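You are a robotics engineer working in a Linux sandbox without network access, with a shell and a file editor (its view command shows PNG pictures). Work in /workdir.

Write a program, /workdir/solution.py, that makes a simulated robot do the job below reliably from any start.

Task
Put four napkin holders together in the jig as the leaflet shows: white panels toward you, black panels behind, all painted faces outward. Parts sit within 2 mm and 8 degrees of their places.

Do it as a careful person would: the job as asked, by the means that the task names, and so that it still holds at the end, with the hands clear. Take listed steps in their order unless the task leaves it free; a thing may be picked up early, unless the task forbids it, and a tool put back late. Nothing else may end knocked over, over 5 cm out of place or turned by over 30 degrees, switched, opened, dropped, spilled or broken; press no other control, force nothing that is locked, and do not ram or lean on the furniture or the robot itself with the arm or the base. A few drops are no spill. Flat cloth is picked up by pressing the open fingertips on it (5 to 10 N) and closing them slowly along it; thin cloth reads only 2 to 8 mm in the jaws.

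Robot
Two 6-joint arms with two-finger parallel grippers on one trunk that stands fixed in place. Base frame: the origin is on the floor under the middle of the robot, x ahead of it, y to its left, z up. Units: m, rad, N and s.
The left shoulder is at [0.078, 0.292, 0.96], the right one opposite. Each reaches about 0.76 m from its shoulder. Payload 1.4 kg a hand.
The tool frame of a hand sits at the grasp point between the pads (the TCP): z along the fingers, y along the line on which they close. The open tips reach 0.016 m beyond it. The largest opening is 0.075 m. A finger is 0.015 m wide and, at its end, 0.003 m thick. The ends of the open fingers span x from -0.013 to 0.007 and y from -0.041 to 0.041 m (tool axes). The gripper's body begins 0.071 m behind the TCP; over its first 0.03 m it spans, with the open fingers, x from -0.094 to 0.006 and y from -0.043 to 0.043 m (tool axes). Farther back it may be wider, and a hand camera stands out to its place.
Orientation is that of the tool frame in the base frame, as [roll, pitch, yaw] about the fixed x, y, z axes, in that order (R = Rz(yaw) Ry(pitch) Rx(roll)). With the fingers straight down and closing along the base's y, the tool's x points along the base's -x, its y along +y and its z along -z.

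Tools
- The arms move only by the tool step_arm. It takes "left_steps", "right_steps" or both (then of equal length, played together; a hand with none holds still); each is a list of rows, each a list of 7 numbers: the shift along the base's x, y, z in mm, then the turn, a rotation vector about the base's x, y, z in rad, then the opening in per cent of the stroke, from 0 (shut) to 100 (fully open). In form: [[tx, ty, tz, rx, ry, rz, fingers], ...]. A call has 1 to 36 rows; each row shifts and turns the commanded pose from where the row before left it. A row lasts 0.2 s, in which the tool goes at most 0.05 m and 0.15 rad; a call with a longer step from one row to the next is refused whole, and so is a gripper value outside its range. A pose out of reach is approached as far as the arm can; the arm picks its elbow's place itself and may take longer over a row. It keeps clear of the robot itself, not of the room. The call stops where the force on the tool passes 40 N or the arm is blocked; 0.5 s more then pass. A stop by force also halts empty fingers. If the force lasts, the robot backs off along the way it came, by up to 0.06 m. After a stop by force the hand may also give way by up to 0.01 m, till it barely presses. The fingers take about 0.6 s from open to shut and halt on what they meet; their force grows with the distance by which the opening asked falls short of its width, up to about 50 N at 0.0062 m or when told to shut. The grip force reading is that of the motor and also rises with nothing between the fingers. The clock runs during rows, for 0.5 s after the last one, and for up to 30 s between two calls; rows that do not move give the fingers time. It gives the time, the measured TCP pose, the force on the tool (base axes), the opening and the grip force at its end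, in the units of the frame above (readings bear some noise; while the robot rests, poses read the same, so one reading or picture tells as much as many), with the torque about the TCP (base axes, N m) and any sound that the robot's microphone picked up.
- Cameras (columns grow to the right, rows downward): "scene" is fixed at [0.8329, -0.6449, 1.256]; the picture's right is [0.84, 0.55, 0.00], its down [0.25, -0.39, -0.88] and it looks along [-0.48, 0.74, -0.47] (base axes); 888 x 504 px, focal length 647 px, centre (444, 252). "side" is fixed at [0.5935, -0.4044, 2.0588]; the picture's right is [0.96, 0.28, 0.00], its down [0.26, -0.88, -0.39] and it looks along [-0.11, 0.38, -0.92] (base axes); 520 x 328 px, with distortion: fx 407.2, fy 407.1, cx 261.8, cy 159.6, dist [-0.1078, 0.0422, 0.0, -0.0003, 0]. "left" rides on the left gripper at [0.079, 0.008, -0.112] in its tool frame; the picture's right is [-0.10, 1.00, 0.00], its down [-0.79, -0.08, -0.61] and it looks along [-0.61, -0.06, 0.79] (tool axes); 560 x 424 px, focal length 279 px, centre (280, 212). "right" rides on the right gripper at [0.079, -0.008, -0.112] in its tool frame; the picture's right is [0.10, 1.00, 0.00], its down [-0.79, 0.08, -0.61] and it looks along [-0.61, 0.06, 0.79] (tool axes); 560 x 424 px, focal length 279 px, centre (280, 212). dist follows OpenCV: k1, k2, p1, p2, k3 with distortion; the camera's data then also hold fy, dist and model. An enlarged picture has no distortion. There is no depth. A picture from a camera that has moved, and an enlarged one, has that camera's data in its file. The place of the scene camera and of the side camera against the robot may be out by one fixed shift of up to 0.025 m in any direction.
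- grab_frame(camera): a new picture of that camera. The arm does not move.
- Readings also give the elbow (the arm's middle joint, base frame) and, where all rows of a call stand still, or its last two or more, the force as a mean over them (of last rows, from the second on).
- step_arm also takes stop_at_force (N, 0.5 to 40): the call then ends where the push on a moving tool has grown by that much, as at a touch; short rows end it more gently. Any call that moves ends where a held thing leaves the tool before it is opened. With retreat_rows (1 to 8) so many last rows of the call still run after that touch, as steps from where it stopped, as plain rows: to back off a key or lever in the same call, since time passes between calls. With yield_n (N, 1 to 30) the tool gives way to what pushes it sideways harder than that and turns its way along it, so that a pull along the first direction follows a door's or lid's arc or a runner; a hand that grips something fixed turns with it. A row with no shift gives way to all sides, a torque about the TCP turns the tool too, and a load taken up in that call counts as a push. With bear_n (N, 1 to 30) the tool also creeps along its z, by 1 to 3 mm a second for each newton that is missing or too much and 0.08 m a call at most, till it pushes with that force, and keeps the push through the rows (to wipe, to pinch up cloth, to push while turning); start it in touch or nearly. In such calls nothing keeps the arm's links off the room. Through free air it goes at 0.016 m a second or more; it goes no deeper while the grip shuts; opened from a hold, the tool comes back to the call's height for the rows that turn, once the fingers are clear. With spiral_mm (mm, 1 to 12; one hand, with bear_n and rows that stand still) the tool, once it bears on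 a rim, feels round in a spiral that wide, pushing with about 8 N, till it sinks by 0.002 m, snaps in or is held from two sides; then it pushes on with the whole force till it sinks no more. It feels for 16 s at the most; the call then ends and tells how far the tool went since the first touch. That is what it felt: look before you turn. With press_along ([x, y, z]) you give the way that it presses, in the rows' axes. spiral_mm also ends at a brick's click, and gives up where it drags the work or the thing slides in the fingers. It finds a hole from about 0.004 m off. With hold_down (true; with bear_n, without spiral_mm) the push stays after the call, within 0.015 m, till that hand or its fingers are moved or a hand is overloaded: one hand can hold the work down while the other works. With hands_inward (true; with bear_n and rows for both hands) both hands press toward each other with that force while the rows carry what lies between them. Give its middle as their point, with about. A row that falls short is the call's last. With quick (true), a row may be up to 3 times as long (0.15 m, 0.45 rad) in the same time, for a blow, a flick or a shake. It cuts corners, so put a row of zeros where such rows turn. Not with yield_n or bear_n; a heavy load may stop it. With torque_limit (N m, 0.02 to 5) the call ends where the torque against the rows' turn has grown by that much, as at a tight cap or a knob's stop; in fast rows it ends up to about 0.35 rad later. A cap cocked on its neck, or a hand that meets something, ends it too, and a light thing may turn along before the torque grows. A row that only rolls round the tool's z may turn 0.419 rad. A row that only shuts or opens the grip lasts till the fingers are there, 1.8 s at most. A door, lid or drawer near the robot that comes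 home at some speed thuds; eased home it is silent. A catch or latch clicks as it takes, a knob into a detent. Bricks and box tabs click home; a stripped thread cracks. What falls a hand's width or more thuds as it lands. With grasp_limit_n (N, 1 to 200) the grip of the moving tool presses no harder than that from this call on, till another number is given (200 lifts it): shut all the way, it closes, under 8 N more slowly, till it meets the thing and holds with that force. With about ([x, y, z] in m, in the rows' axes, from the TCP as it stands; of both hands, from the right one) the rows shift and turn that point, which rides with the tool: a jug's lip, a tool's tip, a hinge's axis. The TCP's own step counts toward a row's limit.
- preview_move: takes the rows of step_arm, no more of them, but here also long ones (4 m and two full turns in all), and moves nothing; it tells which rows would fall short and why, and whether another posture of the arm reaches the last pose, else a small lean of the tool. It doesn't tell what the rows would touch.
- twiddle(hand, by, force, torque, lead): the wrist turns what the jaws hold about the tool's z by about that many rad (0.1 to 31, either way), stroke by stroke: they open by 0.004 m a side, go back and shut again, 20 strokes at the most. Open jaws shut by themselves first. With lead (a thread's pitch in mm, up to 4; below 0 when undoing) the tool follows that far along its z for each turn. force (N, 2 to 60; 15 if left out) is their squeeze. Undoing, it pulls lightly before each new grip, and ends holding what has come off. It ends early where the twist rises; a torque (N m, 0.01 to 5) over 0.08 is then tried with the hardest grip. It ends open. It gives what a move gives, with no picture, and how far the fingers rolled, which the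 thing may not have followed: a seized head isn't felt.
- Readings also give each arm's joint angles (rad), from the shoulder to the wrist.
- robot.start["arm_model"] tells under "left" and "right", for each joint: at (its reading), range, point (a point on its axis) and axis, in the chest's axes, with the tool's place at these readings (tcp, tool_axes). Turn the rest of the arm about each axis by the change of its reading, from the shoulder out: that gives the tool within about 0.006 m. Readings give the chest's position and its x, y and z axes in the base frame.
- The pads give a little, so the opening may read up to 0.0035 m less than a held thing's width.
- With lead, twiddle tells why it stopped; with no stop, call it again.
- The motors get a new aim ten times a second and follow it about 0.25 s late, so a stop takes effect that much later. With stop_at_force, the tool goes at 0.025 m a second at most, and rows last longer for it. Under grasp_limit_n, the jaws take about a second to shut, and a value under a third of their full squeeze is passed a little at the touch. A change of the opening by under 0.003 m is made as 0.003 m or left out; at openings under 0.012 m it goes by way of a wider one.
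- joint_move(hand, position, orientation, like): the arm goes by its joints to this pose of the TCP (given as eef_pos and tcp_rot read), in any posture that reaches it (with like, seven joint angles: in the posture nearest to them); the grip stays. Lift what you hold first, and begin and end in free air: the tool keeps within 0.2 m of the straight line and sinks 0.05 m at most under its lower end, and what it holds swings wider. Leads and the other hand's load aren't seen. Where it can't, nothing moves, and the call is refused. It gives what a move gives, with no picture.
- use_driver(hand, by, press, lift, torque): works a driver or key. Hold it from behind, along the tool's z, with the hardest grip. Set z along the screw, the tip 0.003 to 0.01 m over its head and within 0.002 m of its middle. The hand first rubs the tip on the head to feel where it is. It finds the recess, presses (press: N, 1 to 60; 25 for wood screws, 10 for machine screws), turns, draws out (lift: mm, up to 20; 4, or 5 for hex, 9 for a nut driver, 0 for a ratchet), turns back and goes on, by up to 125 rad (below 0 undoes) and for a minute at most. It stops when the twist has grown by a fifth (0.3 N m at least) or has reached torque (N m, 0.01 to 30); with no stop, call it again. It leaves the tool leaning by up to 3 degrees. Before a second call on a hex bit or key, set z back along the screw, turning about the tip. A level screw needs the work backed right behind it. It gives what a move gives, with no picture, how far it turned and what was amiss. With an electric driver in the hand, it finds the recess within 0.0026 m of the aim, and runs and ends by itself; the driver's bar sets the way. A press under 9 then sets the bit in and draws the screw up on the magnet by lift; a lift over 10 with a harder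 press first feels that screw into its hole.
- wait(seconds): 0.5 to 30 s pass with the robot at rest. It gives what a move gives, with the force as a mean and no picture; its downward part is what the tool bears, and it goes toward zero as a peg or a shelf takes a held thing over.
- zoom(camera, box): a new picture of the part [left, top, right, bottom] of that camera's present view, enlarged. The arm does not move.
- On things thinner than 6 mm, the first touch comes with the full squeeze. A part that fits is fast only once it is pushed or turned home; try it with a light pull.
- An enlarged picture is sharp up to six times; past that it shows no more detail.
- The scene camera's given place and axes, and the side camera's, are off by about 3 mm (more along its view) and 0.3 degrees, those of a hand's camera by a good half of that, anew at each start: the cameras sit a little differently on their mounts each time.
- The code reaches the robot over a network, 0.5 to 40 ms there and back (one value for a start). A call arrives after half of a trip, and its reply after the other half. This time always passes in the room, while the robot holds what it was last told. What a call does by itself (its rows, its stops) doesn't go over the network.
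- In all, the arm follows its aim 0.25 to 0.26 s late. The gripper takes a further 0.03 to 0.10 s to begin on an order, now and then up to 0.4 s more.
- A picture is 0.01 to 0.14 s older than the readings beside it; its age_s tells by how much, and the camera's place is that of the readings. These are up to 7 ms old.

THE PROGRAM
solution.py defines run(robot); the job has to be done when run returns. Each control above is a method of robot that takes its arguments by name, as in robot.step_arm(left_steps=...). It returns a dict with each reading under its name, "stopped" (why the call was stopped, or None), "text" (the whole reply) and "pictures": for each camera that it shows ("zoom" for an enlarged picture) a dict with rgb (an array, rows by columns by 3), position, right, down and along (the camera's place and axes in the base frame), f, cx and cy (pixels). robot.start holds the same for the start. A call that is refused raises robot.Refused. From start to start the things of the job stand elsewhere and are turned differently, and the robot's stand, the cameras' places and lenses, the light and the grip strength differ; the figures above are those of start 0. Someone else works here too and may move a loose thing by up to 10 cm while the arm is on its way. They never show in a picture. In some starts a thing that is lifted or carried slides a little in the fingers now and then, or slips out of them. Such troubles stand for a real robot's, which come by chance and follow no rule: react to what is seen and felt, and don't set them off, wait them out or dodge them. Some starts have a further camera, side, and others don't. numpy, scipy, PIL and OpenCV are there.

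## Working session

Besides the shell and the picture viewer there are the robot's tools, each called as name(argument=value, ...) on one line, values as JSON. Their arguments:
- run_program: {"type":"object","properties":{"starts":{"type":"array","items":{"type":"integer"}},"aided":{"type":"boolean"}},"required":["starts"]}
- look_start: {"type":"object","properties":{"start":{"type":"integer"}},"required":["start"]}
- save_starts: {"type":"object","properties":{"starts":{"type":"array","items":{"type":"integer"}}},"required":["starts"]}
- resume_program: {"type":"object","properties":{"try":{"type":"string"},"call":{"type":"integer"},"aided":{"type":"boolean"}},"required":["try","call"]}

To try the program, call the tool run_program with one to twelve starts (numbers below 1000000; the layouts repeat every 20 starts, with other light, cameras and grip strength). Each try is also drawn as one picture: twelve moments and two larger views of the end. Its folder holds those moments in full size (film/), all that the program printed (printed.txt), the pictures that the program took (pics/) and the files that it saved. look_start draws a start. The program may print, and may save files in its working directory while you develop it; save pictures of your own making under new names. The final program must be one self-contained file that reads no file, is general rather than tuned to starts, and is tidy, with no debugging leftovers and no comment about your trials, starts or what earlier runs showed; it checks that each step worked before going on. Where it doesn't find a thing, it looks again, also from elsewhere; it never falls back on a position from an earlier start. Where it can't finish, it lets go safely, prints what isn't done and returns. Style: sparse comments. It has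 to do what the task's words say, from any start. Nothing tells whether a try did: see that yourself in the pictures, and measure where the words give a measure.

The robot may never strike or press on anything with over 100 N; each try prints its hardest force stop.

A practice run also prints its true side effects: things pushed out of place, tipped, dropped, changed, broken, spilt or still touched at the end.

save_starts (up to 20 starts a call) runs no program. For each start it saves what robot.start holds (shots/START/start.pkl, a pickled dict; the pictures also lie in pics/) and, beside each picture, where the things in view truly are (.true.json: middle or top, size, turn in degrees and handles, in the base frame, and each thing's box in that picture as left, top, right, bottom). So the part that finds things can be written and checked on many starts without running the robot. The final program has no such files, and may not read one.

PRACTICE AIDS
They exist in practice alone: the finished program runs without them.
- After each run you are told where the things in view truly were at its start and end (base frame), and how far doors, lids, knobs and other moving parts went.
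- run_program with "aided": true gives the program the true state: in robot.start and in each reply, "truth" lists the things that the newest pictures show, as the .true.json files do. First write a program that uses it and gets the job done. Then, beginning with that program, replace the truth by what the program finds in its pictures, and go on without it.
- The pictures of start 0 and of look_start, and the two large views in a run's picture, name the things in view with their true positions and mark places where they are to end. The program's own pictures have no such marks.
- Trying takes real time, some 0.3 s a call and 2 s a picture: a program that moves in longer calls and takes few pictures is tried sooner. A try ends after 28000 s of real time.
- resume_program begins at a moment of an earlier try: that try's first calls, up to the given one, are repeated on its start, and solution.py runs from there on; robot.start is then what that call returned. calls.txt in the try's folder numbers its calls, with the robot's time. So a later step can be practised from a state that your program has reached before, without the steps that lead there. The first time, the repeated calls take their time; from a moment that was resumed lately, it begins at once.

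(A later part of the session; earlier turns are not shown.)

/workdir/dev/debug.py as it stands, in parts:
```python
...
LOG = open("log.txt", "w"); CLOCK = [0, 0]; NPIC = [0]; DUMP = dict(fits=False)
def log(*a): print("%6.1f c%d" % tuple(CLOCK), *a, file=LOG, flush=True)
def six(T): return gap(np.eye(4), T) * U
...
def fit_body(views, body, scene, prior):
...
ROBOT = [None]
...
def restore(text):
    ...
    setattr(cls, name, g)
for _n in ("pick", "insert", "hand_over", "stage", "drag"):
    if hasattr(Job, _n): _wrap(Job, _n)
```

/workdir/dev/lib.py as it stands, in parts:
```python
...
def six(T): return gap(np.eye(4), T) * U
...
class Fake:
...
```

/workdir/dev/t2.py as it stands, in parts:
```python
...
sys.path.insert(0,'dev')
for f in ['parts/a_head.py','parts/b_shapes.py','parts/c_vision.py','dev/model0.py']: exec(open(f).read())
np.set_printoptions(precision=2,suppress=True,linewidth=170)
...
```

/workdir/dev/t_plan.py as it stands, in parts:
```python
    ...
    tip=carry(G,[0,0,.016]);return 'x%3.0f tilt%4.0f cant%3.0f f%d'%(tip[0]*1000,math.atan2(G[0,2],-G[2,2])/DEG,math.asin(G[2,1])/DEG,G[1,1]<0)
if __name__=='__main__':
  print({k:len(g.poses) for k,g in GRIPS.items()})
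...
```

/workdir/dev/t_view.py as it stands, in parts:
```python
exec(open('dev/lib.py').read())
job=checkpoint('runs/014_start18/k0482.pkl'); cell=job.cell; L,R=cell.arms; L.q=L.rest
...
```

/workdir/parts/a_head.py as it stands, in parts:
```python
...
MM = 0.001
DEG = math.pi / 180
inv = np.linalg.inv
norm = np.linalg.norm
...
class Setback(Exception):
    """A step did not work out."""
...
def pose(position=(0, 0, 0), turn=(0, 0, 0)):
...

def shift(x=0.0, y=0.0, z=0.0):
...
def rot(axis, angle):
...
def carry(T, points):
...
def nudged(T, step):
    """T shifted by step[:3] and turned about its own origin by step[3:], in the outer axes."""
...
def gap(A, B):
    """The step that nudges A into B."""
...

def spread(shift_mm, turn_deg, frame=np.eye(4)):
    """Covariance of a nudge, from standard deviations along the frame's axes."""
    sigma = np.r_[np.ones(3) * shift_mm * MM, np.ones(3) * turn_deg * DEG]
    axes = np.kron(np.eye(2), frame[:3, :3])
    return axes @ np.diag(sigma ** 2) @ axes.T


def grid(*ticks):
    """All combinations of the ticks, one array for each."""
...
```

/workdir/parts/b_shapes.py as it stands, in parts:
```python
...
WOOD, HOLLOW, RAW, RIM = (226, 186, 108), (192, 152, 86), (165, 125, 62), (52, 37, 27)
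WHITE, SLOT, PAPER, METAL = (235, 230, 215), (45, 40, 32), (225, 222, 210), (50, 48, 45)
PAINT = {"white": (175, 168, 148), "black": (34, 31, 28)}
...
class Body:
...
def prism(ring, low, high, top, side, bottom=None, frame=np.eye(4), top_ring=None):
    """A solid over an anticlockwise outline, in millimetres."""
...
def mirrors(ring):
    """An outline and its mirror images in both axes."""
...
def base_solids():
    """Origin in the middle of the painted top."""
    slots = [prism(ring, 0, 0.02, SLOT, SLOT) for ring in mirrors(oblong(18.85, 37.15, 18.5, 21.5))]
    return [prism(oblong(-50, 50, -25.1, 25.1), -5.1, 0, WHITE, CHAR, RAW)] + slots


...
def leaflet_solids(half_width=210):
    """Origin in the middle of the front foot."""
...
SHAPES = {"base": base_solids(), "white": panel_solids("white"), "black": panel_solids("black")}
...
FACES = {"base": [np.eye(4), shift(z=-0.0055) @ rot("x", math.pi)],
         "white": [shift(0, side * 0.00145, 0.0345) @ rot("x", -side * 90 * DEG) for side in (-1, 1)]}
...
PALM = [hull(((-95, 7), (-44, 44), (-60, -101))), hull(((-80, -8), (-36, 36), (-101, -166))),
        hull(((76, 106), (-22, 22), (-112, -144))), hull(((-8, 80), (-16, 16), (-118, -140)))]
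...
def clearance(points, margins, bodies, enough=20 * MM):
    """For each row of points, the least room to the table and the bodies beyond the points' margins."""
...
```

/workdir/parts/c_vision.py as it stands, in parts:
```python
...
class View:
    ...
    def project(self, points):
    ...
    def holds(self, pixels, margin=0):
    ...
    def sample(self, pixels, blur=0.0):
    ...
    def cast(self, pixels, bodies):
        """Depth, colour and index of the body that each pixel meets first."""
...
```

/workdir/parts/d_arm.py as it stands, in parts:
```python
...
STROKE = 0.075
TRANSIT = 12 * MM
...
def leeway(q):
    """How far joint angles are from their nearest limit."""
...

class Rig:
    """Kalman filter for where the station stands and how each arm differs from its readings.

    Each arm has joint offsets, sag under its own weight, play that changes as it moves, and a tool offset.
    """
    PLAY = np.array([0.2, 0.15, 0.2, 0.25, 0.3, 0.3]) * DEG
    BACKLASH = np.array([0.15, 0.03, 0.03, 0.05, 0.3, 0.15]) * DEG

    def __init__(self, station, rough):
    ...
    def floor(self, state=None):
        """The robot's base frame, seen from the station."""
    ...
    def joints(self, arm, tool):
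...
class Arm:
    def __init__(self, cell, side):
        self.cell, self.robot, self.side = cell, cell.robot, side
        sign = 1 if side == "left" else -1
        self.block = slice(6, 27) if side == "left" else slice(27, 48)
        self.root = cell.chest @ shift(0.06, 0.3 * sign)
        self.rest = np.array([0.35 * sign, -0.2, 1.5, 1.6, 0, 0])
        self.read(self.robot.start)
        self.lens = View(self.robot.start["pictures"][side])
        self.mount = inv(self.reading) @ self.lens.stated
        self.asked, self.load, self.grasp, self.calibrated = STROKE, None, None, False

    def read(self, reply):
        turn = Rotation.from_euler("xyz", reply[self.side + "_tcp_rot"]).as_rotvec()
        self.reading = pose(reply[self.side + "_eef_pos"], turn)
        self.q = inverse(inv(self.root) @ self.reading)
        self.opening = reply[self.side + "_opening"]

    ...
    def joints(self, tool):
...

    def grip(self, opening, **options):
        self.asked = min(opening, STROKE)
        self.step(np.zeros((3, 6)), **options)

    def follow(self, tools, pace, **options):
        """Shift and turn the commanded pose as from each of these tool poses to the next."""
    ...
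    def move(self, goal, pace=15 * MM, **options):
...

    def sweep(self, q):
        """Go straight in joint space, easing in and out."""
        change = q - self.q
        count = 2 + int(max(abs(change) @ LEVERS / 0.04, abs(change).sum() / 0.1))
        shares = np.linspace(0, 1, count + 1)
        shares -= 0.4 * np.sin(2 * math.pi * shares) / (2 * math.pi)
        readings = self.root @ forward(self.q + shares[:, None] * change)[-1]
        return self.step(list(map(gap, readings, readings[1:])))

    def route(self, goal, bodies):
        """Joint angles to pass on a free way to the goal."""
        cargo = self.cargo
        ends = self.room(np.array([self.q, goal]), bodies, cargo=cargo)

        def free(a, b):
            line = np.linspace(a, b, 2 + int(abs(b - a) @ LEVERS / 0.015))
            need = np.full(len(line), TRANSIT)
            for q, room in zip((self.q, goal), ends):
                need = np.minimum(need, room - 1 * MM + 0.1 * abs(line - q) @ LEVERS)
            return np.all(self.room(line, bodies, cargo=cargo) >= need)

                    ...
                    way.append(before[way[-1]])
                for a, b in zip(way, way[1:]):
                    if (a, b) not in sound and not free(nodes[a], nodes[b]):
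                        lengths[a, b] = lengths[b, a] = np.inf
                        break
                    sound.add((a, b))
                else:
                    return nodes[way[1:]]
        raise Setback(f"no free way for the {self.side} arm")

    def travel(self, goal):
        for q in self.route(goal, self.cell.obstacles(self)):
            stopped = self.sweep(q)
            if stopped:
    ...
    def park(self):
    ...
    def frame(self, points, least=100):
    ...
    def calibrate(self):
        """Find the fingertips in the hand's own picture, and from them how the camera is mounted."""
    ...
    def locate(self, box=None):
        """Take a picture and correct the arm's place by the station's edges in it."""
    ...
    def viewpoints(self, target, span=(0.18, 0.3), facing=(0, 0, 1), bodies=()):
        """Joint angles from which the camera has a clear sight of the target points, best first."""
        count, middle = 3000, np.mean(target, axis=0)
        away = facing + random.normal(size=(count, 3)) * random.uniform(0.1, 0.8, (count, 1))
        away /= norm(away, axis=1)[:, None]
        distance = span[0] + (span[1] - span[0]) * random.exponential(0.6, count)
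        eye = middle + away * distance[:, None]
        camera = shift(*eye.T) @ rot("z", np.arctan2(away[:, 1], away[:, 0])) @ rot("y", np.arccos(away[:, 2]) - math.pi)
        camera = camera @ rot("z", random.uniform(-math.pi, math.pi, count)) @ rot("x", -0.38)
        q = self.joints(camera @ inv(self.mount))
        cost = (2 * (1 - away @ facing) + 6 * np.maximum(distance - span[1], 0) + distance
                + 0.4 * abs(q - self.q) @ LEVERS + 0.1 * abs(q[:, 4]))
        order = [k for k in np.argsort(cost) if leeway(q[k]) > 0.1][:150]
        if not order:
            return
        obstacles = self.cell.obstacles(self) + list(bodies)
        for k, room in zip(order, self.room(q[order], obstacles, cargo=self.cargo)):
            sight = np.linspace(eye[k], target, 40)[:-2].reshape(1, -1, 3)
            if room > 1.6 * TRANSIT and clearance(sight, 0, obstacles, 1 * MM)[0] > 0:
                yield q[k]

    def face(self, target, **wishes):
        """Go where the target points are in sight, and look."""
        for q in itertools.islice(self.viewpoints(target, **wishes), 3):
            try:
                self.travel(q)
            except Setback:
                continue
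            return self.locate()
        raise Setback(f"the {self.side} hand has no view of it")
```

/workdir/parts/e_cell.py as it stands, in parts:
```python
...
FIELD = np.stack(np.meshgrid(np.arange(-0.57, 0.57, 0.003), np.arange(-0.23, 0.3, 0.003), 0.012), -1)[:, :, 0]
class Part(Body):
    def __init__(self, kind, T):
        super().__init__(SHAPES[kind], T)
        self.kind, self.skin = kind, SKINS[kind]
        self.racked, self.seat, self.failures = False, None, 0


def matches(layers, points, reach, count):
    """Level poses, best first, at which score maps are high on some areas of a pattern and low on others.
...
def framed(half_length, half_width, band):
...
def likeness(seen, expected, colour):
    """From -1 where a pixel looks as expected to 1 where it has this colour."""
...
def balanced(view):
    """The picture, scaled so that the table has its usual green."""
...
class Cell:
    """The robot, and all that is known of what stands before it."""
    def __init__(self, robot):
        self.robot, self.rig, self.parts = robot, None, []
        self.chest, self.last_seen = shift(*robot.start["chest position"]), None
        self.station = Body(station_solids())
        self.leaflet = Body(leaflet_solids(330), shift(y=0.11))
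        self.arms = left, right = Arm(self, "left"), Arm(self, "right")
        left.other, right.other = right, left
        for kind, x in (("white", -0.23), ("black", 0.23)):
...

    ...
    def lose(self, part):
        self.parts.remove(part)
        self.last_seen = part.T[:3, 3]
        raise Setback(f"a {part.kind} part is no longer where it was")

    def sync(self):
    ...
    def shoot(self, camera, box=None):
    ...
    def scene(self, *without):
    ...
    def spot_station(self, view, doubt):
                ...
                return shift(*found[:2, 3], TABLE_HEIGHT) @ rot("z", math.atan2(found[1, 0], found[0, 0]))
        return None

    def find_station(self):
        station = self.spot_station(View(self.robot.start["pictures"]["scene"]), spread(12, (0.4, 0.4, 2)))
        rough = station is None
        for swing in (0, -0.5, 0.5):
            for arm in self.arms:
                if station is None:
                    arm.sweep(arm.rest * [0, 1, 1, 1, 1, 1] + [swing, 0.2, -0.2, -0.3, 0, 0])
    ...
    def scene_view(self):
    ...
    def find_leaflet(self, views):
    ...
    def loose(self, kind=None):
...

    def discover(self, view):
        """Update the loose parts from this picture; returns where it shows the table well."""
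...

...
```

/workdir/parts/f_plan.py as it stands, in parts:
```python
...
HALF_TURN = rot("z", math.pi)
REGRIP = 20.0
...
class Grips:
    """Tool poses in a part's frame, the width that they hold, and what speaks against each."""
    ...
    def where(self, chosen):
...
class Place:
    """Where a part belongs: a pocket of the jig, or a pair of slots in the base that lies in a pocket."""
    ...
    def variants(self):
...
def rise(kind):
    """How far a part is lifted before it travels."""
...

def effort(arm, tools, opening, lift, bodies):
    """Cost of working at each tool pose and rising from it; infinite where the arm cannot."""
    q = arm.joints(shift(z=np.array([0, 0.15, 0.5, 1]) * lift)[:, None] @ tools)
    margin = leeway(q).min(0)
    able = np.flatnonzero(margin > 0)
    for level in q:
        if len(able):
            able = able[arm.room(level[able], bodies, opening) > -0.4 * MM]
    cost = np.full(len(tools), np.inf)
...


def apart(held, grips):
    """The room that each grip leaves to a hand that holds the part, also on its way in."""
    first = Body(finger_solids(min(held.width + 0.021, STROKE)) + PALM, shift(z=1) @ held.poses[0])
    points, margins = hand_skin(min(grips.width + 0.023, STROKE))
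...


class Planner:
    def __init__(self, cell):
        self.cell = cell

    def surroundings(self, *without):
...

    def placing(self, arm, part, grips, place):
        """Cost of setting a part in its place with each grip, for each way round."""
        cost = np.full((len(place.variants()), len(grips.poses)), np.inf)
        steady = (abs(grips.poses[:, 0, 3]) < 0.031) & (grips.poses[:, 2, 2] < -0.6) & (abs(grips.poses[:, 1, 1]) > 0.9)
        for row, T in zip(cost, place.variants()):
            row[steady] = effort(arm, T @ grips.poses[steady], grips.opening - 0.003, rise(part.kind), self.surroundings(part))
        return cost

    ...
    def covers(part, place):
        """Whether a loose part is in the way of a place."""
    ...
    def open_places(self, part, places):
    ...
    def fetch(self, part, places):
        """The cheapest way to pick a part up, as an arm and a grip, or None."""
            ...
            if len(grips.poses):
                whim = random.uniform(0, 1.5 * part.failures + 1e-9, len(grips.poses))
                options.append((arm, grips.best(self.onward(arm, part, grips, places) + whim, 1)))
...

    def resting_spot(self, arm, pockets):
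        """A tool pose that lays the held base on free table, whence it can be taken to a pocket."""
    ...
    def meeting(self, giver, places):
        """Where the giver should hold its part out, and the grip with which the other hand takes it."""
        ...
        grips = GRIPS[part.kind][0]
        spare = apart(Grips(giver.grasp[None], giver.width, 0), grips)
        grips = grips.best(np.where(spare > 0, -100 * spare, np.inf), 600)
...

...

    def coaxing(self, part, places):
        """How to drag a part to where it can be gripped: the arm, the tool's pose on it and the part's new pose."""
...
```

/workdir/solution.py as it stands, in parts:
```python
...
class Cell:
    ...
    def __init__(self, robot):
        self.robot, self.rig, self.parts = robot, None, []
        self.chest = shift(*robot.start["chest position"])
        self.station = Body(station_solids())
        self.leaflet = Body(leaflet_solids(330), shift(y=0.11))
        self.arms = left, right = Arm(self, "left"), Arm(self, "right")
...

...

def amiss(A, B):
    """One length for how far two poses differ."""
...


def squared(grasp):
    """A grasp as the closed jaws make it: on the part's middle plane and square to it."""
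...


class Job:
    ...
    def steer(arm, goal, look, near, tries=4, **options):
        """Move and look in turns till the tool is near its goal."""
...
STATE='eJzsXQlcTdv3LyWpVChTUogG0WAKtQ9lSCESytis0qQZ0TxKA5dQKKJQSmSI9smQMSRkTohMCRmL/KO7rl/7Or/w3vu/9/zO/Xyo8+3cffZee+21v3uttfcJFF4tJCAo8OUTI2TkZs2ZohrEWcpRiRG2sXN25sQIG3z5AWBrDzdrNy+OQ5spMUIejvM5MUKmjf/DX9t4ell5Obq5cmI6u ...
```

```bash
cd /workdir && cat > parts/g_job.py <<'EOF'

# ---------------------------------------------------------------- the job

def amiss(A, B):
    """One length for how far two poses differ."""
    step = gap(A, B)
    return norm(step[:3]) + 0.04 * norm(step[3:])


def squared(part, grasp):
    """A grasp as the closed jaws make it: on the part's middle plane and square to it."""
    axis = np.eye(3)[abs(grasp[:3, 1]).argmax()]
    middle = (part.solids[0].low + part.solids[0].high) / 2
    closing = grasp[:3, 1] * np.sign(grasp[:3, 1] @ axis)
    return nudged(grasp, np.r_[axis * (middle - grasp[:3, 3]), np.cross(closing, axis)])


def sits(part, place):
    steps = [gap(T, part.T) for T in place.variants()]
    return any(norm(step[:3]) < 1.8 * MM and norm(step[3:]) < (5 if place.pocket else 1.6) * DEG for step in steps)


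class Job:
    def __init__(self, robot):
        self.cell = Cell(robot)
        self.plan = Planner(self.cell)
        rows = [[Place(f"{row} {side}", "base", shift(x, y, 0.0175)) for side, x in (("left", -0.064), ("right", 0.064))]
                for row, y in (("back", 0.046), ("front", -0.046))]
        walls = [("black", shift(y=0.02) @ HALF_TURN), ("white", shift(y=-0.02))]
        # The leaflet's order: all bases, then row by row from the back, black before white.
        self.steps = [rows[0] + rows[1]] + [[Place(pocket.name, kind, T, pocket) for pocket in row]
                                            for row in rows for kind, T in walls]
        self.places = [place for step in self.steps for place in step]

    # -- taking

    def sight(self, arm, part):
        """Find a part again from close by."""
        wide = arm.locate()
        close = arm.shoot(arm.frame(carry(part.T, part.corners), 190))
        priors = [spread((0.5, 0.3, 0.2), (1, 0.2, 0.3))] if part.racked else [spread(2, 3), spread(6, 7)]
        seen = self.cell.refit(part, [close], priors)
        if part.racked and not wide.placed:
            raise Setback("the rack is not to be made out")
        if not seen and not part.racked:
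            self.cell.lose(part)

    def arrive(self, arm, part, grip, opening, height):
        """Go over a part, and tell whether it lies as expected."""
        planned = part.T
        arm.other.park()
        arm.grip(opening)
        arm.travel(arm.joints(shift(z=height) @ part.T @ grip))
        self.sight(arm, part)
        return amiss(planned, part.T) < 5 * MM

    def clasp(self, arm, part, width):
        before = arm.asked
        arm.grip(0)
        if not max(width - 0.0045, 1.2 * MM) < arm.opening < width + 0.003:
            arm.grip(before)
            raise Setback(f"the {arm.side} hand did not get the {part.kind} part")
        arm.load, arm.width, arm.grasp = part, width, squared(part, inv(part.T) @ arm.tool)
        part.racked = False
        self.cell.sync()

    def pick(self, arm, part, grip):
        lift, bodies = rise(part.kind), self.plan.surroundings(part)
        for opening in np.minimum(grip.opening + np.array([0.009, 0.004, 0]), STROKE):
            if np.isfinite(effort(arm, part.T @ grip.poses, opening, lift, bodies)[0]):
                break
        if not self.arrive(arm, part, grip.poses[0], opening, lift):
            return

        def look():
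            return arm.locate() if part.racked else self.sight(arm, part)

        arm.steer(lambda: shift(z=0.016 if grip.width > 0.01 else 0.04) @ part.T @ grip.poses[0], look, 2 * MM)
        arm.steer(lambda: part.T @ grip.poses[0], look, 1.5 * MM, 3, pace=5 * MM, stop_at_force=20)
        self.clasp(arm, part, grip.width)
        start = arm.tool
        arm.move(shift(z=0.018) @ start, pace=4 * MM)
        arm.move(shift(z=lift) @ start)

    def drag(self, part, places):
        """Draw a part over the table under the shut fingertips."""
        way = self.plan.coaxing(part, places)
        if way is None:
            raise Setback(f"a {part.kind} part lies out of reach")
        arm, touch, end = way
        grip, slide = inv(part.T) @ touch, (end - part.T)[:2, 3]
        if not self.arrive(arm, part, grip, 0, 0.03):
            return
        arm.steer(lambda: shift(z=0.004) @ part.T @ grip, lambda: self.sight(arm, part), 2 * MM)
        press = dict(bear_n=4, press_along=[0, 0, -1])
        arm.step(np.zeros((5, 6)), **press)
        arm.move(shift(*slide) @ arm.tool, pace=8 * MM, **press)
        part.T = end
        arm.move(shift(z=0.04) @ arm.tool)
        self.sight(arm, part)

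    # -- holding

    def gauge(self, arm, views):
        """Correct the held part's pose in the hand from pictures."""
        slides = [spread((2, 0.5, 2), (0.6, 2, 0.6), arm.tool), spread((8, 3, 8), (3, 10, 3), arm.tool)]
        if not self.cell.refit(arm.load, views, slides):
            raise Setback(f"the {arm.load.kind} part is not to be made out in the hand")
        arm.grasp = inv(arm.load.T) @ arm.tool

    @staticmethod
    def release(arm):
        start, arm.load = arm.tool, None
        arm.grip(arm.width + 0.009)
        arm.move(shift(z=0.045) @ start, pace=8 * MM)

    def stage(self, arm):
        """Lay the held base on the table."""
        spot = self.plan.resting_spot(arm, [pocket for pocket in self.steps[0] if not pocket.part])
        arm.other.park()
        arm.travel(arm.joints(shift(z=0.045) @ spot))
        arm.locate()
        arm.steer(lambda: spot, arm.locate, 1.5 * MM, 3, pace=6 * MM, stop_at_force=20)
        self.release(arm)

    def hand_over(self, giver, places):
        taker, part = giver.other, giver.load
        q, grip = self.plan.meeting(giver, places)
        taker.park()
        giver.travel(q)
        giver.locate()
        taker.grip(grip.width + 0.023)

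        def tool(back):
            return part.T @ grip.poses[0] @ shift(z=-back)

        def look():
            self.gauge(giver, [taker.shoot(taker.frame(carry(part.T, part.corners), 190))])

        face = part.T @ FACES[part.kind][0]
        towards = (tool(0.05) @ taker.mount - face)[:3, 3]
        towards /= norm(towards)
        normal = face[:3, 2] * np.sign(face[:3, 2] @ (towards + [0, 0, 1]))
        facing = towards + 0.8 * normal + [0, 0, 0.4]
        taker.face([face[:3, 3] + 0.006 * normal], span=(0.17, 0.24), facing=facing / norm(facing))
        look()
        taker.travel(taker.joints(tool(0.05)))
        look()
        taker.steer(lambda: tool(0.035), look, 3 * MM)
        try:
            taker.steer(lambda: tool(0), look, 2 * MM, 3, pace=6 * MM, stop_at_force=20)
            self.clasp(taker, part, grip.width)
        except Setback:
            taker.move(tool(0.05), pace=8 * MM)
            raise
        giver.load = None
        giver.grip(giver.width + 0.021)
        giver.move(giver.tool @ shift(z=-0.05), pace=8 * MM)

    # -- setting in

    def lay_in(self, arm, home, look):
        """Dip one corner of a base into its pocket, slide it against the walls and lay it flat."""
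        signs = np.array([(1, 1, 0), (1, -1, 0), (-1, 1, 0), (-1, -1, 0)])
        corners = shift(*(signs * [0.05, 0.025, 0] - [0, 0, 0.0055]).T)
        dips = home @ corners @ rot("x", -5 * DEG * signs[:, 1]) @ rot("y", 2.5 * DEG * signs[:, 0]) @ inv(corners)
        cost = effort(arm, shift(z=0.006) @ dips @ arm.grasp, 0.05, 0.01, self.plan.surroundings(), slack=1)
        k = np.argmin(cost + random.uniform(0, 0.2, 4))

        def tool(T, out, up):
            return shift(*(out * home[:3, :3] @ signs[k] + [0, 0, up]) * MM) @ T @ arm.grasp

        arm.steer(lambda: tool(dips[k], -2.5, 7), look, 1.5 * MM)
        arm.follow([arm.tool, tool(dips[k], -2.5, 0), tool(dips[k], 3, 0), tool(home, 3, -3), tool(home, 0, -2)], 1.5 * MM)
        look()
        return carry(inv(home) @ arm.load.T, grid((-0.05, 0.05), (-0.025, 0.025), 0).T)[:, 2].max() < 2.4 * MM

    @staticmethod
    def slot_in(arm, place, look):
        """Lower a panel's tabs into their slots; where they land beside them, lift, correct and lower again."""
        def tool(height):
            return shift(z=height) @ place.T @ arm.grasp

        arm.steer(lambda: tool(0.008), look, 1.6 * MM, 3)
        way = [arm.tool]
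        for _ in range(6):
            step = damped(gap(arm.load.T, place.T)) * [1, 1, 0, 1, 1, 1]
            above = nudged(way[-1], step) if len(way) > 1 else nudged(arm.tool, step)
            depth = 0.011 if len(way) > 1 else (arm.load.T - place.T)[2, 3] + 0.0025
            arm.follow(way + [above, shift(z=-depth) @ above], 1.8 * MM)
            look()
            log("   LAND", gap(place.T, arm.load.T) * U)
            if (arm.load.T - place.T)[2, 3] < 3 * MM:
                for _ in range(3):
                    if carry(inv(place.T) @ arm.load.T, [[-0.04, 0, 0], [0.04, 0, 0]])[:, 2].max() < 1 * MM:
                        return True
                    arm.move(shift(z=-0.002) @ tool(0), pace=1 * MM)
                    look()
                return False
            way = [arm.tool, shift(z=0.011) @ arm.tool]
        return False

    def insert(self, arm, place):
        cell, part, helper = self.cell, arm.load, arm.other
        way = np.argmin(self.plan.placing(arm, part, arm.grip_held(), place, slack=1))

        def tool(height):
            return shift(z=height) @ place.variants()[way] @ arm.grasp

        helper.park()
        arm.travel(arm.joints(tool(rise(part.kind))))
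        arm.locate()
        around = carry(place.T, grid((-0.06, 0.06), (-0.03, 0.03), (-0.005, 0.02)).T)
        if place.pocket:
            arm.move(tool(0.03))
            helper.face(carry(place.T, grid((-0.04, 0, 0.04), 0, 0.004).T), span=(0.16, 0.24),
                        facing=np.array([0, -0.82, 0.57]), bodies=arm.bodies(arm.joints(tool(0))))

        def second_view():
            return [helper.locate(helper.frame(np.vstack([around, carry(part.T, part.corners)])))] if place.pocket else []

        def look():
            views = [arm.locate(arm.frame(around, 260))] + second_view()
            if not any(view.placed for view in views):
                raise Setback("the jig is not to be made out")
            if place.pocket:
                cell.refit(place.pocket.part, views, [spread((0.3, 0.3, 0.02), (0.02, 0.02, 0.3))])
            self.gauge(arm, views)
            log("   LOOK err", gap(place.variants()[way], part.T) * U)

        look()
        for _ in range(4):
            if not np.isfinite(self.plan.placing(arm, part, arm.grip_held(), place, slack=1.5)[way, 0]):
                raise Setback(f"the {part.kind} part lies badly in the hand")
            arm.steer(lambda: tool(0.014), look, 4 * MM)
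            if self.slot_in(arm, place, look) if place.pocket else self.lay_in(arm, place.variants()[way], look):
                break
            arm.move(shift(z=0.016) @ arm.tool, pace=5 * MM)
            look()
        else:
            raise Setback(f"the {part.kind} part does not go in")
        self.release(arm)
        if not cell.refit(part, [arm.locate(arm.frame(around, 260))] + second_view(), [spread(1, 1.5), spread(5, 6)]):
            cell.lose(part)
        log("   FINAL err", gap(place.variants()[way], part.T) * U)
        if not sits(part, place):
            raise Setback(f"the {part.kind} part does not sit")
        if not place.pocket:
            part.T = part.T @ HALF_TURN if way else part.T
            part.T = nudged(place.T, gap(place.T, part.T) * [1, 1, 0, 0, 0, 1])
        place.part, part.seat, self.plan.failures = part, place, 0

    # -- the whole

    def deliver(self, arm, places):
        """Set the held part in, or pass it on to a better grip."""
        part, plan = arm.load, self.plan
        if arm.width > 0.01:
            self.gauge(arm, [arm.shoot(arm.frame(carry(part.T, part.corners)))])
        places = plan.open_places(part, places)
        costs = [plan.placing(arm, part, arm.grip_held(), place, slack=1).min() for place in places]
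        log("HOLD", arm.side, six(arm.grasp), np.array(costs))
        if np.isfinite(costs).any():
            self.insert(arm, places[np.argmin(costs)])
        elif part.kind == "base" and arm.grasp[2, 2] < 0:
            self.stage(arm)
        else:
            self.hand_over(arm, places)

    def choose(self, places):
        """Pick up the most fitting part for one of these places, or make one fit to be picked up."""
        cell, plan, kind, options = self.cell, self.plan, places[0].kind, []
        for part in cell.loose(kind):
            way = plan.fetch(part, places)
            cost = way[1].cost[0] if way else 5 * REGRIP + random.uniform()
            cost -= 6 * REGRIP * any(plan.covers(part, place) for place in places) + 3 * REGRIP * (not part.racked)
            # The hand leans over the jig to reach the far black panels, so they go first.
            options.append((cost - 900 * part.T[1, 3] * (kind == "black"), part, way))
        _, part, way = min(options, key=lambda option: option[0])
        log("CHOOSE", kind, six(part.T), [round(o[0], 1) for o in options], way and (way[0].side, six(way[1].poses[0]), way[1].cost))
        if way:
            self.pick(way[0], part, way[1])
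        else:
            self.drag(part, places)

    def inspect(self):
        """Look the holders over from both sides, and open the places whose parts do not sit."""
        views = []
        for arm in self.cell.nearest_arms(np.zeros(3))[::-1]:
            arm.other.park()
            side = -0.45 if arm.side == "left" else 0.45
            try:
                arm.face([[0, 0, 0.1]], span=(0.2, 0.28), facing=np.array([side, -0.45, 0.77]))
            except Setback:
                continue
            views.append(arm.locate(arm.frame(grid((-0.13, 0.13), (-0.09, 0.09), (0, 0.09)).T)))
        views = [view for view in views if view.placed]
        if not views:
            raise Setback("the holders are not to be made out")
        for place in self.places[::-1]:
            part = place.part
            seen = self.cell.refit(part, views, [spread(0.5, 1), spread(3, 4)])
            log("   INSPECT", place.kind, place.name, seen, gap(place.T, part.T) * U)
            if seen is False or not sits(part, place):
                place.part = part.seat = None
        return all(place.part for place in self.places)

    def withdraw(self):
        """Lift the hands that are down among things."""
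        for arm in self.cell.arms:
            if arm.room(arm.q[None], self.cell.scene(), cargo=arm.cargo)[0] < TRANSIT:
                arm.move(shift(z=0.045) @ arm.tool, pace=8 * MM)

    def work(self):
        cell = self.cell
        for _ in range(200):
            try:
                if self.plan.failures:
                    self.withdraw()
                places = next(filter(None, ([place for place in step if not place.part] for step in self.steps)), [])
                holder = next((arm for arm in cell.arms if arm.load), None)
                if holder:
                    self.deliver(holder, places)
                elif cell.missing():
                    cell.search()
                elif places:
                    self.choose(places)
                elif self.inspect():
                    return
            except Setback as reason:
                log("SETBACK", reason)
                self.plan.failures += 1
                if self.plan.failures > 12:
                    raise
        raise Setback("the work makes no headway")
EOF
python3 - <<'EOF'
p='parts/d_arm.py'; s=open(p).read()
s=s.replace("        self.asked, self.load, self.grasp, self.calibrated = STROKE, None, None, False\n","        self.asked, self.calibrated = STROKE, False\n        self.load = self.grasp = self.width = None\n")
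s=s.replace('''    def sweep(self, q):''','''    def steer(self, goal, look, near, tries=4, **options):
        """Move and look in turns till the tool is near its goal."""
        for _ in range(tries):
            stopped = self.move(nudged(self.tool, damped(gap(self.tool, goal()))), **options)
            look()
            if stopped or amiss(self.tool, goal()) < near:
                break

    def sweep(self, q):''')
s=s.replace('''class Rig:''','''def damped(step):
    """A correction with its small parts cut down, since each move scatters by about as much."""
    return step * (1 - 0.45 * np.exp(-(step / np.repeat([2.5 * MM, 0.6 * DEG], 3)) ** 2))


class Rig:''')
s=s.replace('''    def grip(self, opening, **options):
        self.asked = min(opening, STROKE)
        self.step(np.zeros((3, 6)), **options)
''','''    def grip(self, opening):
        before, self.asked = self.asked, min(opening, STROKE)
        if self.asked != before:
            self.step(np.zeros((3, 6)))
''')
a=s.index("        order = [k for k in np.argsort(cost)"); b=s.index("    def face(self")
s=s[:a]+'''        order = [k for k in np.argsort(cost) if leeway(q[k]) > 0.05]
        obstacles = self.cell.obstacles(self) + list(bodies)
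        for batch in np.array_split(order, len(order) // 100 + 1) if order else []:
            for k, room in zip(batch, self.room(q[batch], obstacles, cargo=self.cargo)):
                sight = np.linspace(eye[k], target, 40)[:-2].reshape(1, -1, 3)
                if room > 1.6 * TRANSIT and away[k] @ facing > 0.3 and clearance(sight, 0, obstacles, 1 * MM)[0] > 0:
                    yield q[k]

'''+s[b:]
s=s.replace("count, middle = 3000,","count, middle = 6000,").replace("self.viewpoints(target, **wishes), 3)","self.viewpoints(target, **wishes), 5)")
s=s.replace('''            try:
                self.travel(q)
            except Setback:
                continue
            return self.locate()
''','''            way = self.route(q)
            if way is not None:
                self.travel(q, way)
                return self.locate()
''')
s=s.replace('''    def route(self, goal, bodies):
        """Joint angles to pass on a free way to the goal."""
        cargo = self.cargo
''','''    def route(self, goal):
        """Joint angles to pass on a free way to the goal, or None."""
        cargo, bodies = self.cargo, self.cell.obstacles(self)
''')
s=s.replace('''        raise Setback(f"no free way for the {self.side} arm")

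    def travel(self, goal):
        for q in self.route(goal, self.cell.obstacles(self)):
''','''        return None

    def travel(self, goal, way=None):
        way = self.route(goal) if way is None else way
        if way is None:
            raise Setback(f"no free way for the {self.side} arm")
        for q in way:
''')
open(p,'w').write(s)

p='parts/g_job.py'; s=open(p).read()
a=s.index('def amiss'); b=s.index('def squared'); amiss=s[a:b]; s=s[:a]+s[b:]
s=s.replace("arm.grip_held()","held(arm)")
open(p,'w').write(s)
p='parts/a_head.py'; s=open(p).read()
s=s.replace("def spread(",amiss+"def spread(")
open(p,'w').write(s)

p='parts/f_plan.py'; s=open(p).read()
s=s.replace('''def effort(arm, tools, opening, lift, bodies):
    """Cost of working at each tool pose and rising from it; infinite where the arm cannot."""''','''def held(arm):
    return Grips(arm.grasp[None], arm.width, 0)


def effort(arm, tools, opening, lift, bodies, slack=0):
    """Cost of working at each tool pose and rising from it; infinite where the arm cannot. Slack trims the margins."""''')
s=s.replace("    margin = leeway(q).min(0)\n","    margin = leeway(q).min(0) + 0.05 * slack\n").replace("bodies, opening) > -0.4 * MM]","bodies, opening) > -(0.4 + 1.5 * slack) * MM]")
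s=s.replace("def apart(held, grips):","def apart(holding, grips):").replace("min(held.width + 0.021, STROKE)) + PALM, shift(z=1) @ held.poses[0])","min(holding.width + 0.021, STROKE)) + PALM, shift(z=1) @ holding.poses[0])")
s=s.replace("apart(Grips(giver.grasp[None], giver.width, 0), grips)","apart(held(giver), grips)")
s=s.replace("def placing(self, arm, part, grips, place):","def placing(self, arm, part, grips, place, slack=0):")
s=s.replace('''        steady = (abs(grips.poses[:, 0, 3]) < 0.031) & (grips.poses[:, 2, 2] < -0.6) & (abs(grips.poses[:, 1, 1]) > 0.9)
        for row, T in zip(cost, place.variants()):
            row[steady] = effort(arm, T @ grips.poses[steady], grips.opening - 0.003, rise(part.kind), self.surroundings(part))
''','''        steady = ((abs(grips.poses[:, 0, 3]) < 0.031 + 0.005 * slack) & (grips.poses[:, 2, 2] < -0.6 + 0.06 * slack)
                  & (abs(grips.poses[:, 1, 1]) > 0.9))
        bodies = self.surroundings(part)
        for row, T in zip(cost, place.variants()):
            row[steady] = effort(arm, T @ grips.poses[steady], grips.opening - 0.003, rise(part.kind), bodies, slack)
''')
s=s.replace("        self.cell = cell\n","        self.cell, self.failures = cell, 0\n").replace("part.failures","self.failures")
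s=s.replace("def coaxing(self, part, places):","def coaxing(self, part):")
open(p,'w').write(s)
p='parts/g_job.py'; s=open(p).read()
s=s.replace("def drag(self, part, places):","def drag(self, part):").replace("coaxing(part, places)","coaxing(part)").replace("self.drag(part, places)","self.drag(part)")
open(p,'w').write(s)

p='parts/e_cell.py'; s=open(p).read()
s=s.replace("self.racked, self.seat, self.failures = False, None, 0","self.racked, self.seat = False, None")
a=s.index("    def discover(self"); 
s=s[:a]+'''    def missing(self):
        return [kind for kind in SHAPES if sum(part.kind == kind for part in self.parts) < 4]

    def try_lying(self, view, kind, face, T):
        """The part of this kind that lies with this face up about where the picture shows T, if there is one."""
        ray = np.r_[(T - view.T)[:3, 3] / (T - view.T)[2, 3], 0, 0, 0]
        best, most = None, 55
        for turn in [0] if kind == "base" else [0, math.pi]:
            for height in np.arange(0.003, 0.04, 0.001):
                part = Part(kind, nudged(T, ray * (height - T[2, 3])) @ rot("z", turn) @ inv(face))
                if clearance(carry(part.T, part.skin)[None], 0, self.scene()[:1] + self.loose("base"))[0] > -0.5 * MM:
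                    break
            fit_body([view], part, self.scene(), spread((4, 4, 1), (8, 8, 4), T) + np.outer(ray, ray) * (6 * MM) ** 2)
            result = fit_body([view], part, self.scene(), spread(2, 4))
            known = clearance((part.T @ face)[None, None, :3, 3], 0, self.parts)[0] < 2 * MM
            if result.share > (0.7 if kind == "base" else 0.6) and result.count > most and not known:
                best, most = part, result.count
        return best

    def discover(self, view):
        """Update the loose parts from this picture; returns where it shows the table well."""
        for part in self.loose():
            if not part.racked and self.refit(part, [view], [spread(2, 2), spread(5, 5)]) is False:
                self.parts.remove(part)
        pixels, depth = view.project(FIELD)
        _, expected, owner = view.cast(pixels, self.scene() + view.covers)
        visible = view.holds(pixels) & (depth > 0) & (owner < len(self.scene())) & (owner != 1)
        seen = view.sample(pixels) * balanced(view)
        for kind in self.missing():
            areas = framed(0.05, 0.025 if kind == "base" else 0.035, 0.012)
            for face, colour in zip(FACES[kind], (PAINT.get(kind, WHITE), RAW)):
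                for T, merit in matches([(likeness(seen, expected, colour) * visible, areas)], FIELD, 0.081, 5):
                    if merit < 0.33 or kind not in self.missing():
                        break
                    self.parts += filter(None, [self.try_lying(view, kind, face, T)])
        return cv2.erode(np.uint8(visible), np.ones((17, 17))) > 0

    def nearest_arms(self, point):
        return sorted(self.arms, key=lambda arm: norm((self.rig.floor() @ arm.root)[:2, 3] - point[:2]))

    def search(self):
        """Look over the table for the missing parts, first where they are most likely."""
        for _ in range(14):
            if not self.missing():
                return
            worth = cv2.GaussianBlur(self.unseen * (FIELD[..., 1] < 0.2), (0, 0), 20, borderType=cv2.BORDER_CONSTANT)
            spot = FIELD[np.unravel_index(worth.argmax(), worth.shape)]
            self.unseen *= np.where(norm(FIELD - spot, axis=2) < 0.08, 0.5, 1)
            for arm in self.nearest_arms(spot):
                try:
                    arm.other.park()
                    view = arm.face([spot * [1, 1, 0] + [0, 0, 0.04]], span=(0.23, 0.3))
                except Setback:
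                    continue
                self.unseen *= np.where(self.discover(view), 0.2, 1)
                break
        if self.missing():
            raise Setback(f"a {self.missing()[0]} part is not to be found")

    def survey(self):
        """Find the jig and the leaflet, and teach each hand's camera where it is."""
        self.find_station()
        views = [view for view in [self.scene_view()] if view.placed]
        if views:
            self.find_leaflet(views)
        for arm in self.nearest_arms(np.zeros(3))[::-1]:
            for attempt in range(4):
                arm.other.park()
                view = arm.face([[0, 0, 0.04]], span=(0.3, 0.36))
                if view.placed and not arm.calibrated:
                    self.discover(view)
                    arm.calibrate()
                    view = arm.locate()
                if view.placed and (arm.calibrated or attempt > 1):
                    break
            else:
                raise Setback(f"the {arm.side} hand's camera does not make out the jig")
            views.append(view)
            self.find_leaflet(views)
            self.unseen *= np.where(self.discover(view), 0.2, 1)
'''
s=s.replace('''        self.chest, self.last_seen = shift(*robot.start["chest position"]), None
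''','''        self.chest = shift(*robot.start["chest position"])
        self.unseen = np.ones(FIELD.shape[:2])
''').replace('''        self.last_seen = part.T[:3, 3]
''','''        self.unseen = 0.1 + np.exp(-(norm(FIELD[..., :2] - part.T[:2, 3], axis=2) / 0.1) ** 2) * 5
''')
open(p,'w').write(s)
p='parts/b_shapes.py'; s=open(p).read()
s=s.replace("slots = [prism(ring, 0, 0.02, SLOT, SLOT) for ring in mirrors(","slots = [prism(ring, z, z + 0.02, SLOT, SLOT, frame=frame) for z, frame in ((0, np.eye(4)), (5.1, rot(\"x\", math.pi)))\n             for ring in mirrors(")
open(p,'w').write(s)
EOF
cat > dev/main_t.py <<'EOF'
def run(robot):
    DUMP["fits"]=DUMPALL; ROBOT[0]=robot
    t=time.process_time()
    job=restore(STATE) if STATE else Job(robot); cell=job.cell
    try:
        if not STATE: cell.survey()
        job.work()
        for arm in cell.arms: arm.park()
        print("DONE")
    except Setback as e: print("GAVE UP",e)
    except Exception: traceback.print_exc()
    print("cpu %.0f"%(time.process_time()-t), "setbacks:", SETBACKS)
DUMPALL=True
EOF
python3 - <<'EOF'
p='/workdir/dev/debug.py'; s=open(p).read()
s=s.replace('def log(*a): print(','SETBACKS = []\ndef log(*a):\n    if a[0] == "SETBACK": SETBACKS.append("c%d %s" % (CLOCK[1], str(a[1])[:60]))\n    print(')
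open(p,'w').write(s)
EOF
cat > dev/mock.py <<'EOF'
"""Kinematic dry run of the whole job from true layouts."""
exec(open('dev/lib.py').read())
import traceback, collections
V=os.environ.get('V')
def log(*a):
    if V and a[0] in('CHOOSE','HOLD','SETBACK'): print('   ',*a)
    if a[0]=='SETBACK': EV.append('!'+str(a[1])[:40])
class Robot:
    def __init__(s,start):
        s.start=Fake(start).start; s.hold={}; s.t=0
        s.T={h:pose(s.start[h+'_eef_pos'],Rotation.from_euler('xyz',s.start[h+'_tcp_rot']).as_rotvec()) for h in('left','right')}; s.o={'left':.075,'right':.075}
    def step_arm(s,**k):
        for h in s.T:
            for r in k.get(h+'_steps',[]):
                assert norm(r[:3])<=50 and norm(r[3:6])<=.15,r
                s.T[h]=nudged(s.T[h],np.r_[np.array(r[:3])*MM,r[3:6]]); s.o[h]=r[6]*.00075; s.t+=.2
        s.t+=.5; out={'stopped':None}
        for h in s.T: out.update({h+'_eef_pos':s.T[h][:3,3],h+'_tcp_rot':Rotation.from_matrix(s.T[h][:3,:3]).as_euler('xyz'),h+'_opening':max(s.o[h],s.hold.get(h,0))})
        return out
class Dummy: placed=True
Arm.locate=lambda s,b=None:Dummy(); Arm.shoot=lambda s,b=None:Dummy()
def refit(self,part,views,priors):
    if part not in [a.load for a in self.arms]:
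        for p in JOB.places:
            if p.kind==part.kind and not p.part:
                for T in p.variants():
                    if amiss(T,part.T)<.008: part.T=T
    return True
Cell.refit=refit
_clasp=Job.clasp
def clasp(self,arm,part,width): self.cell.robot.hold[arm.side]=width-.001; _clasp(self,arm,part,width)
Job.clasp=clasp
def wrap(n,f):
    def g(self,*a):
        EV.append(n[0]+(a[0].side[0].upper() if hasattr(a[0],'side') else '')); 
        for arm in self.cell.arms:
            if not arm.load: self.cell.robot.hold[arm.side]=0
        return f(self,*a)
    setattr(Job,n,g)
for n in('pick','insert','hand_over','stage','drag'): wrap(n,getattr(Job,n))
def setup(start,seed):
    global JOB,EV,random
    random=np.random.default_rng(seed); EV=[]
    w=pickle.load(open(f'tmp/lay_{start}.pkl','rb'))
    JOB=job=Job(Robot(start)); cell=job.cell; cell.rig=Rig(w['station'],False)
    for arm in cell.arms: cell.rig.state[arm.block][:9]=random.normal(size=9)*np.r_[.5,.5,.8,1.5,1.8,2.2,.3,.3,.3]*DEG+np.r_[[0]*6,.6,0,.6]*DEG
    cell.leaflet=Body(leaflet_solids(),w['leaflet']); cell.parts+=[Part('base',T) for T in w['bases']]
    return job
if __name__=='__main__':
  for a in sys.argv[1:]:
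    job=setup(int(a)%20,int(a)); t=time.time(); r='ok'
    try: job.work()
    except Setback as e: r='GAVE UP'
    except Exception: traceback.print_exc(); r='CRASH'
    print(a,r,'%.0fs sim %.0f'%(time.time()-t,job.cell.robot.t),' '.join(EV).replace('iL','iL|').replace('iR','iR|').replace('| ','|')[:330],flush=True)
EOF
cat dev/mkworld.py; cat dev/t_plan.py | head -12
```

```text
import sys,pickle,os,glob;sys.path.insert(0,'/workdir');os.chdir('/workdir/tmp')
import solution as M
from solution import *
from lay import layout
class R: pass
for s in range(20):
    r=R();r.start=pickle.load(open(f'/workdir/shots/{s}/start.pkl','rb'));c=Cell(r);T,C,yaw,_=layout(s);S=shift(*C,.74)@rot('z',yaw)
    c.rig=Rig(S,False);c.shoot=lambda *a:View(r.start['pictures']['scene']);parts=[]
    for t in T:
        if 'base' not in t['name']: continue
        p=carry(inv(S),t['centre']);best=None;P=Part('base',None);sk=skin(P.solids[0],.003)
        for th in np.arange(0,360,3)*DEG:
            A=pose((0,0,0),np.array([np.cos(th),np.sin(th),0])*t['tilt']*DEG)
            X=shift(*p)@rot('z',t['yaw']*DEG-yaw-math.atan2(A[1,0],A[0,0]))@A@shift(z=.00275)
            k=clearance(carry(X,sk)[None],0,[c.station])[0]
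            if best is None or k>best[0]: best=(k,X)
        parts.append(('base',best[1]));c.parts.append(Part('base',best[1]))
    v=c.scene_view();c.find_leaflet([v])
    os.makedirs(f'w_start{s}',exist_ok=True);print(s,six(c.leaflet.T)[[0,1,5]].round(),end=' ')
    pickle.dump(dict(parts=parts,leaflet=c.leaflet.T,station=S,state=c.rig.state),open(f'w_start{s}/world.pkl','wb'))
import sys,pickle,os,glob;sys.path.insert(0,'/workdir');os.chdir('/workdir/tmp')
import solution as M
from solution import *
class R: pass
def world(f):
    s=int(f.split('start')[-1].split('/')[0])%20
    r=R();r.start=pickle.load(open(f'/workdir/shots/{s}/start.pkl','rb'));c=Cell(r);W=pickle.load(open(f,'rb'))
    c.rig=Rig(W['station'],False);c.rig.state=W['state'];c.leaflet=Body(leaflet_solids(),W['leaflet'])
    c.parts+=[Part(k,T) for k,T in W['parts'] if k=='base']
    for a in c.arms: a.q=a.rest
    return s,c
def gs(G):
```

```bash
cd /workdir; ls; wc -l parts/* dev/*; ls tmp | head -50; ls runs
```

```text
dev
parts
pics
runs
shots
solution.py
start0
tmp
v
     84 parts/a_head.py
    168 parts/b_shapes.py
    237 parts/c_vision.py
    337 parts/d_arm.py
    275 parts/e_cell.py
    253 parts/f_plan.py
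    329 parts/g_job.py
      0 dev/D.json
     79 dev/ba.py
      9 dev/build.sh
    129 dev/cal.pkl
     73 dev/debug.py
     61 dev/ex_base.py
     33 dev/kcal.py
     23 dev/kin0.py
     18 dev/lay.py
      3 dev/lg.sh
     22 dev/lib.py
      4 dev/main_survey.py
     13 dev/main_t.py
     33 dev/main_x.py
     20 dev/mkworld.py
     55 dev/mock.py
     44 dev/model0.py
     13 dev/mont.py
      0 dev/old
      9 dev/ov.py
     15 dev/rect.py
     18 dev/t1.py
     16 dev/t2.py
      6 dev/t_bases.py
     30 dev/t_cap.py
     54 dev/t_dims.py
     19 dev/t_dims2.py
     27 dev/t_err.py
      8 dev/t_meet.py
     34 dev/t_plan.py
     10 dev/t_self.py
     12 dev/t_station.py
     15 dev/t_tray.py
      9 dev/t_view.py
     44 dev/tips.py
   2641 total
cap.pkl
err_18.pkl
k0000.pkl
log.txt
w_start0
w_start1
w_start10
w_start11
w_start12
w_start13
w_start14
w_start15
w_start16
w_start17
w_start18
w_start19
w_start2
w_start3
w_start4
w_start5
w_start6
w_start7
w_start8
w_start9
002_start1
003_start7
004_start7
005_start7
006_start12
006_start27
006_start6
007_start27
007_start6
008_start1
008_start19
008_start8
009_start1
009_start19
009_start8
010_start18
011_start18
012_start18
013_start18
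014_start18wc: dev/old: Is a directory
```

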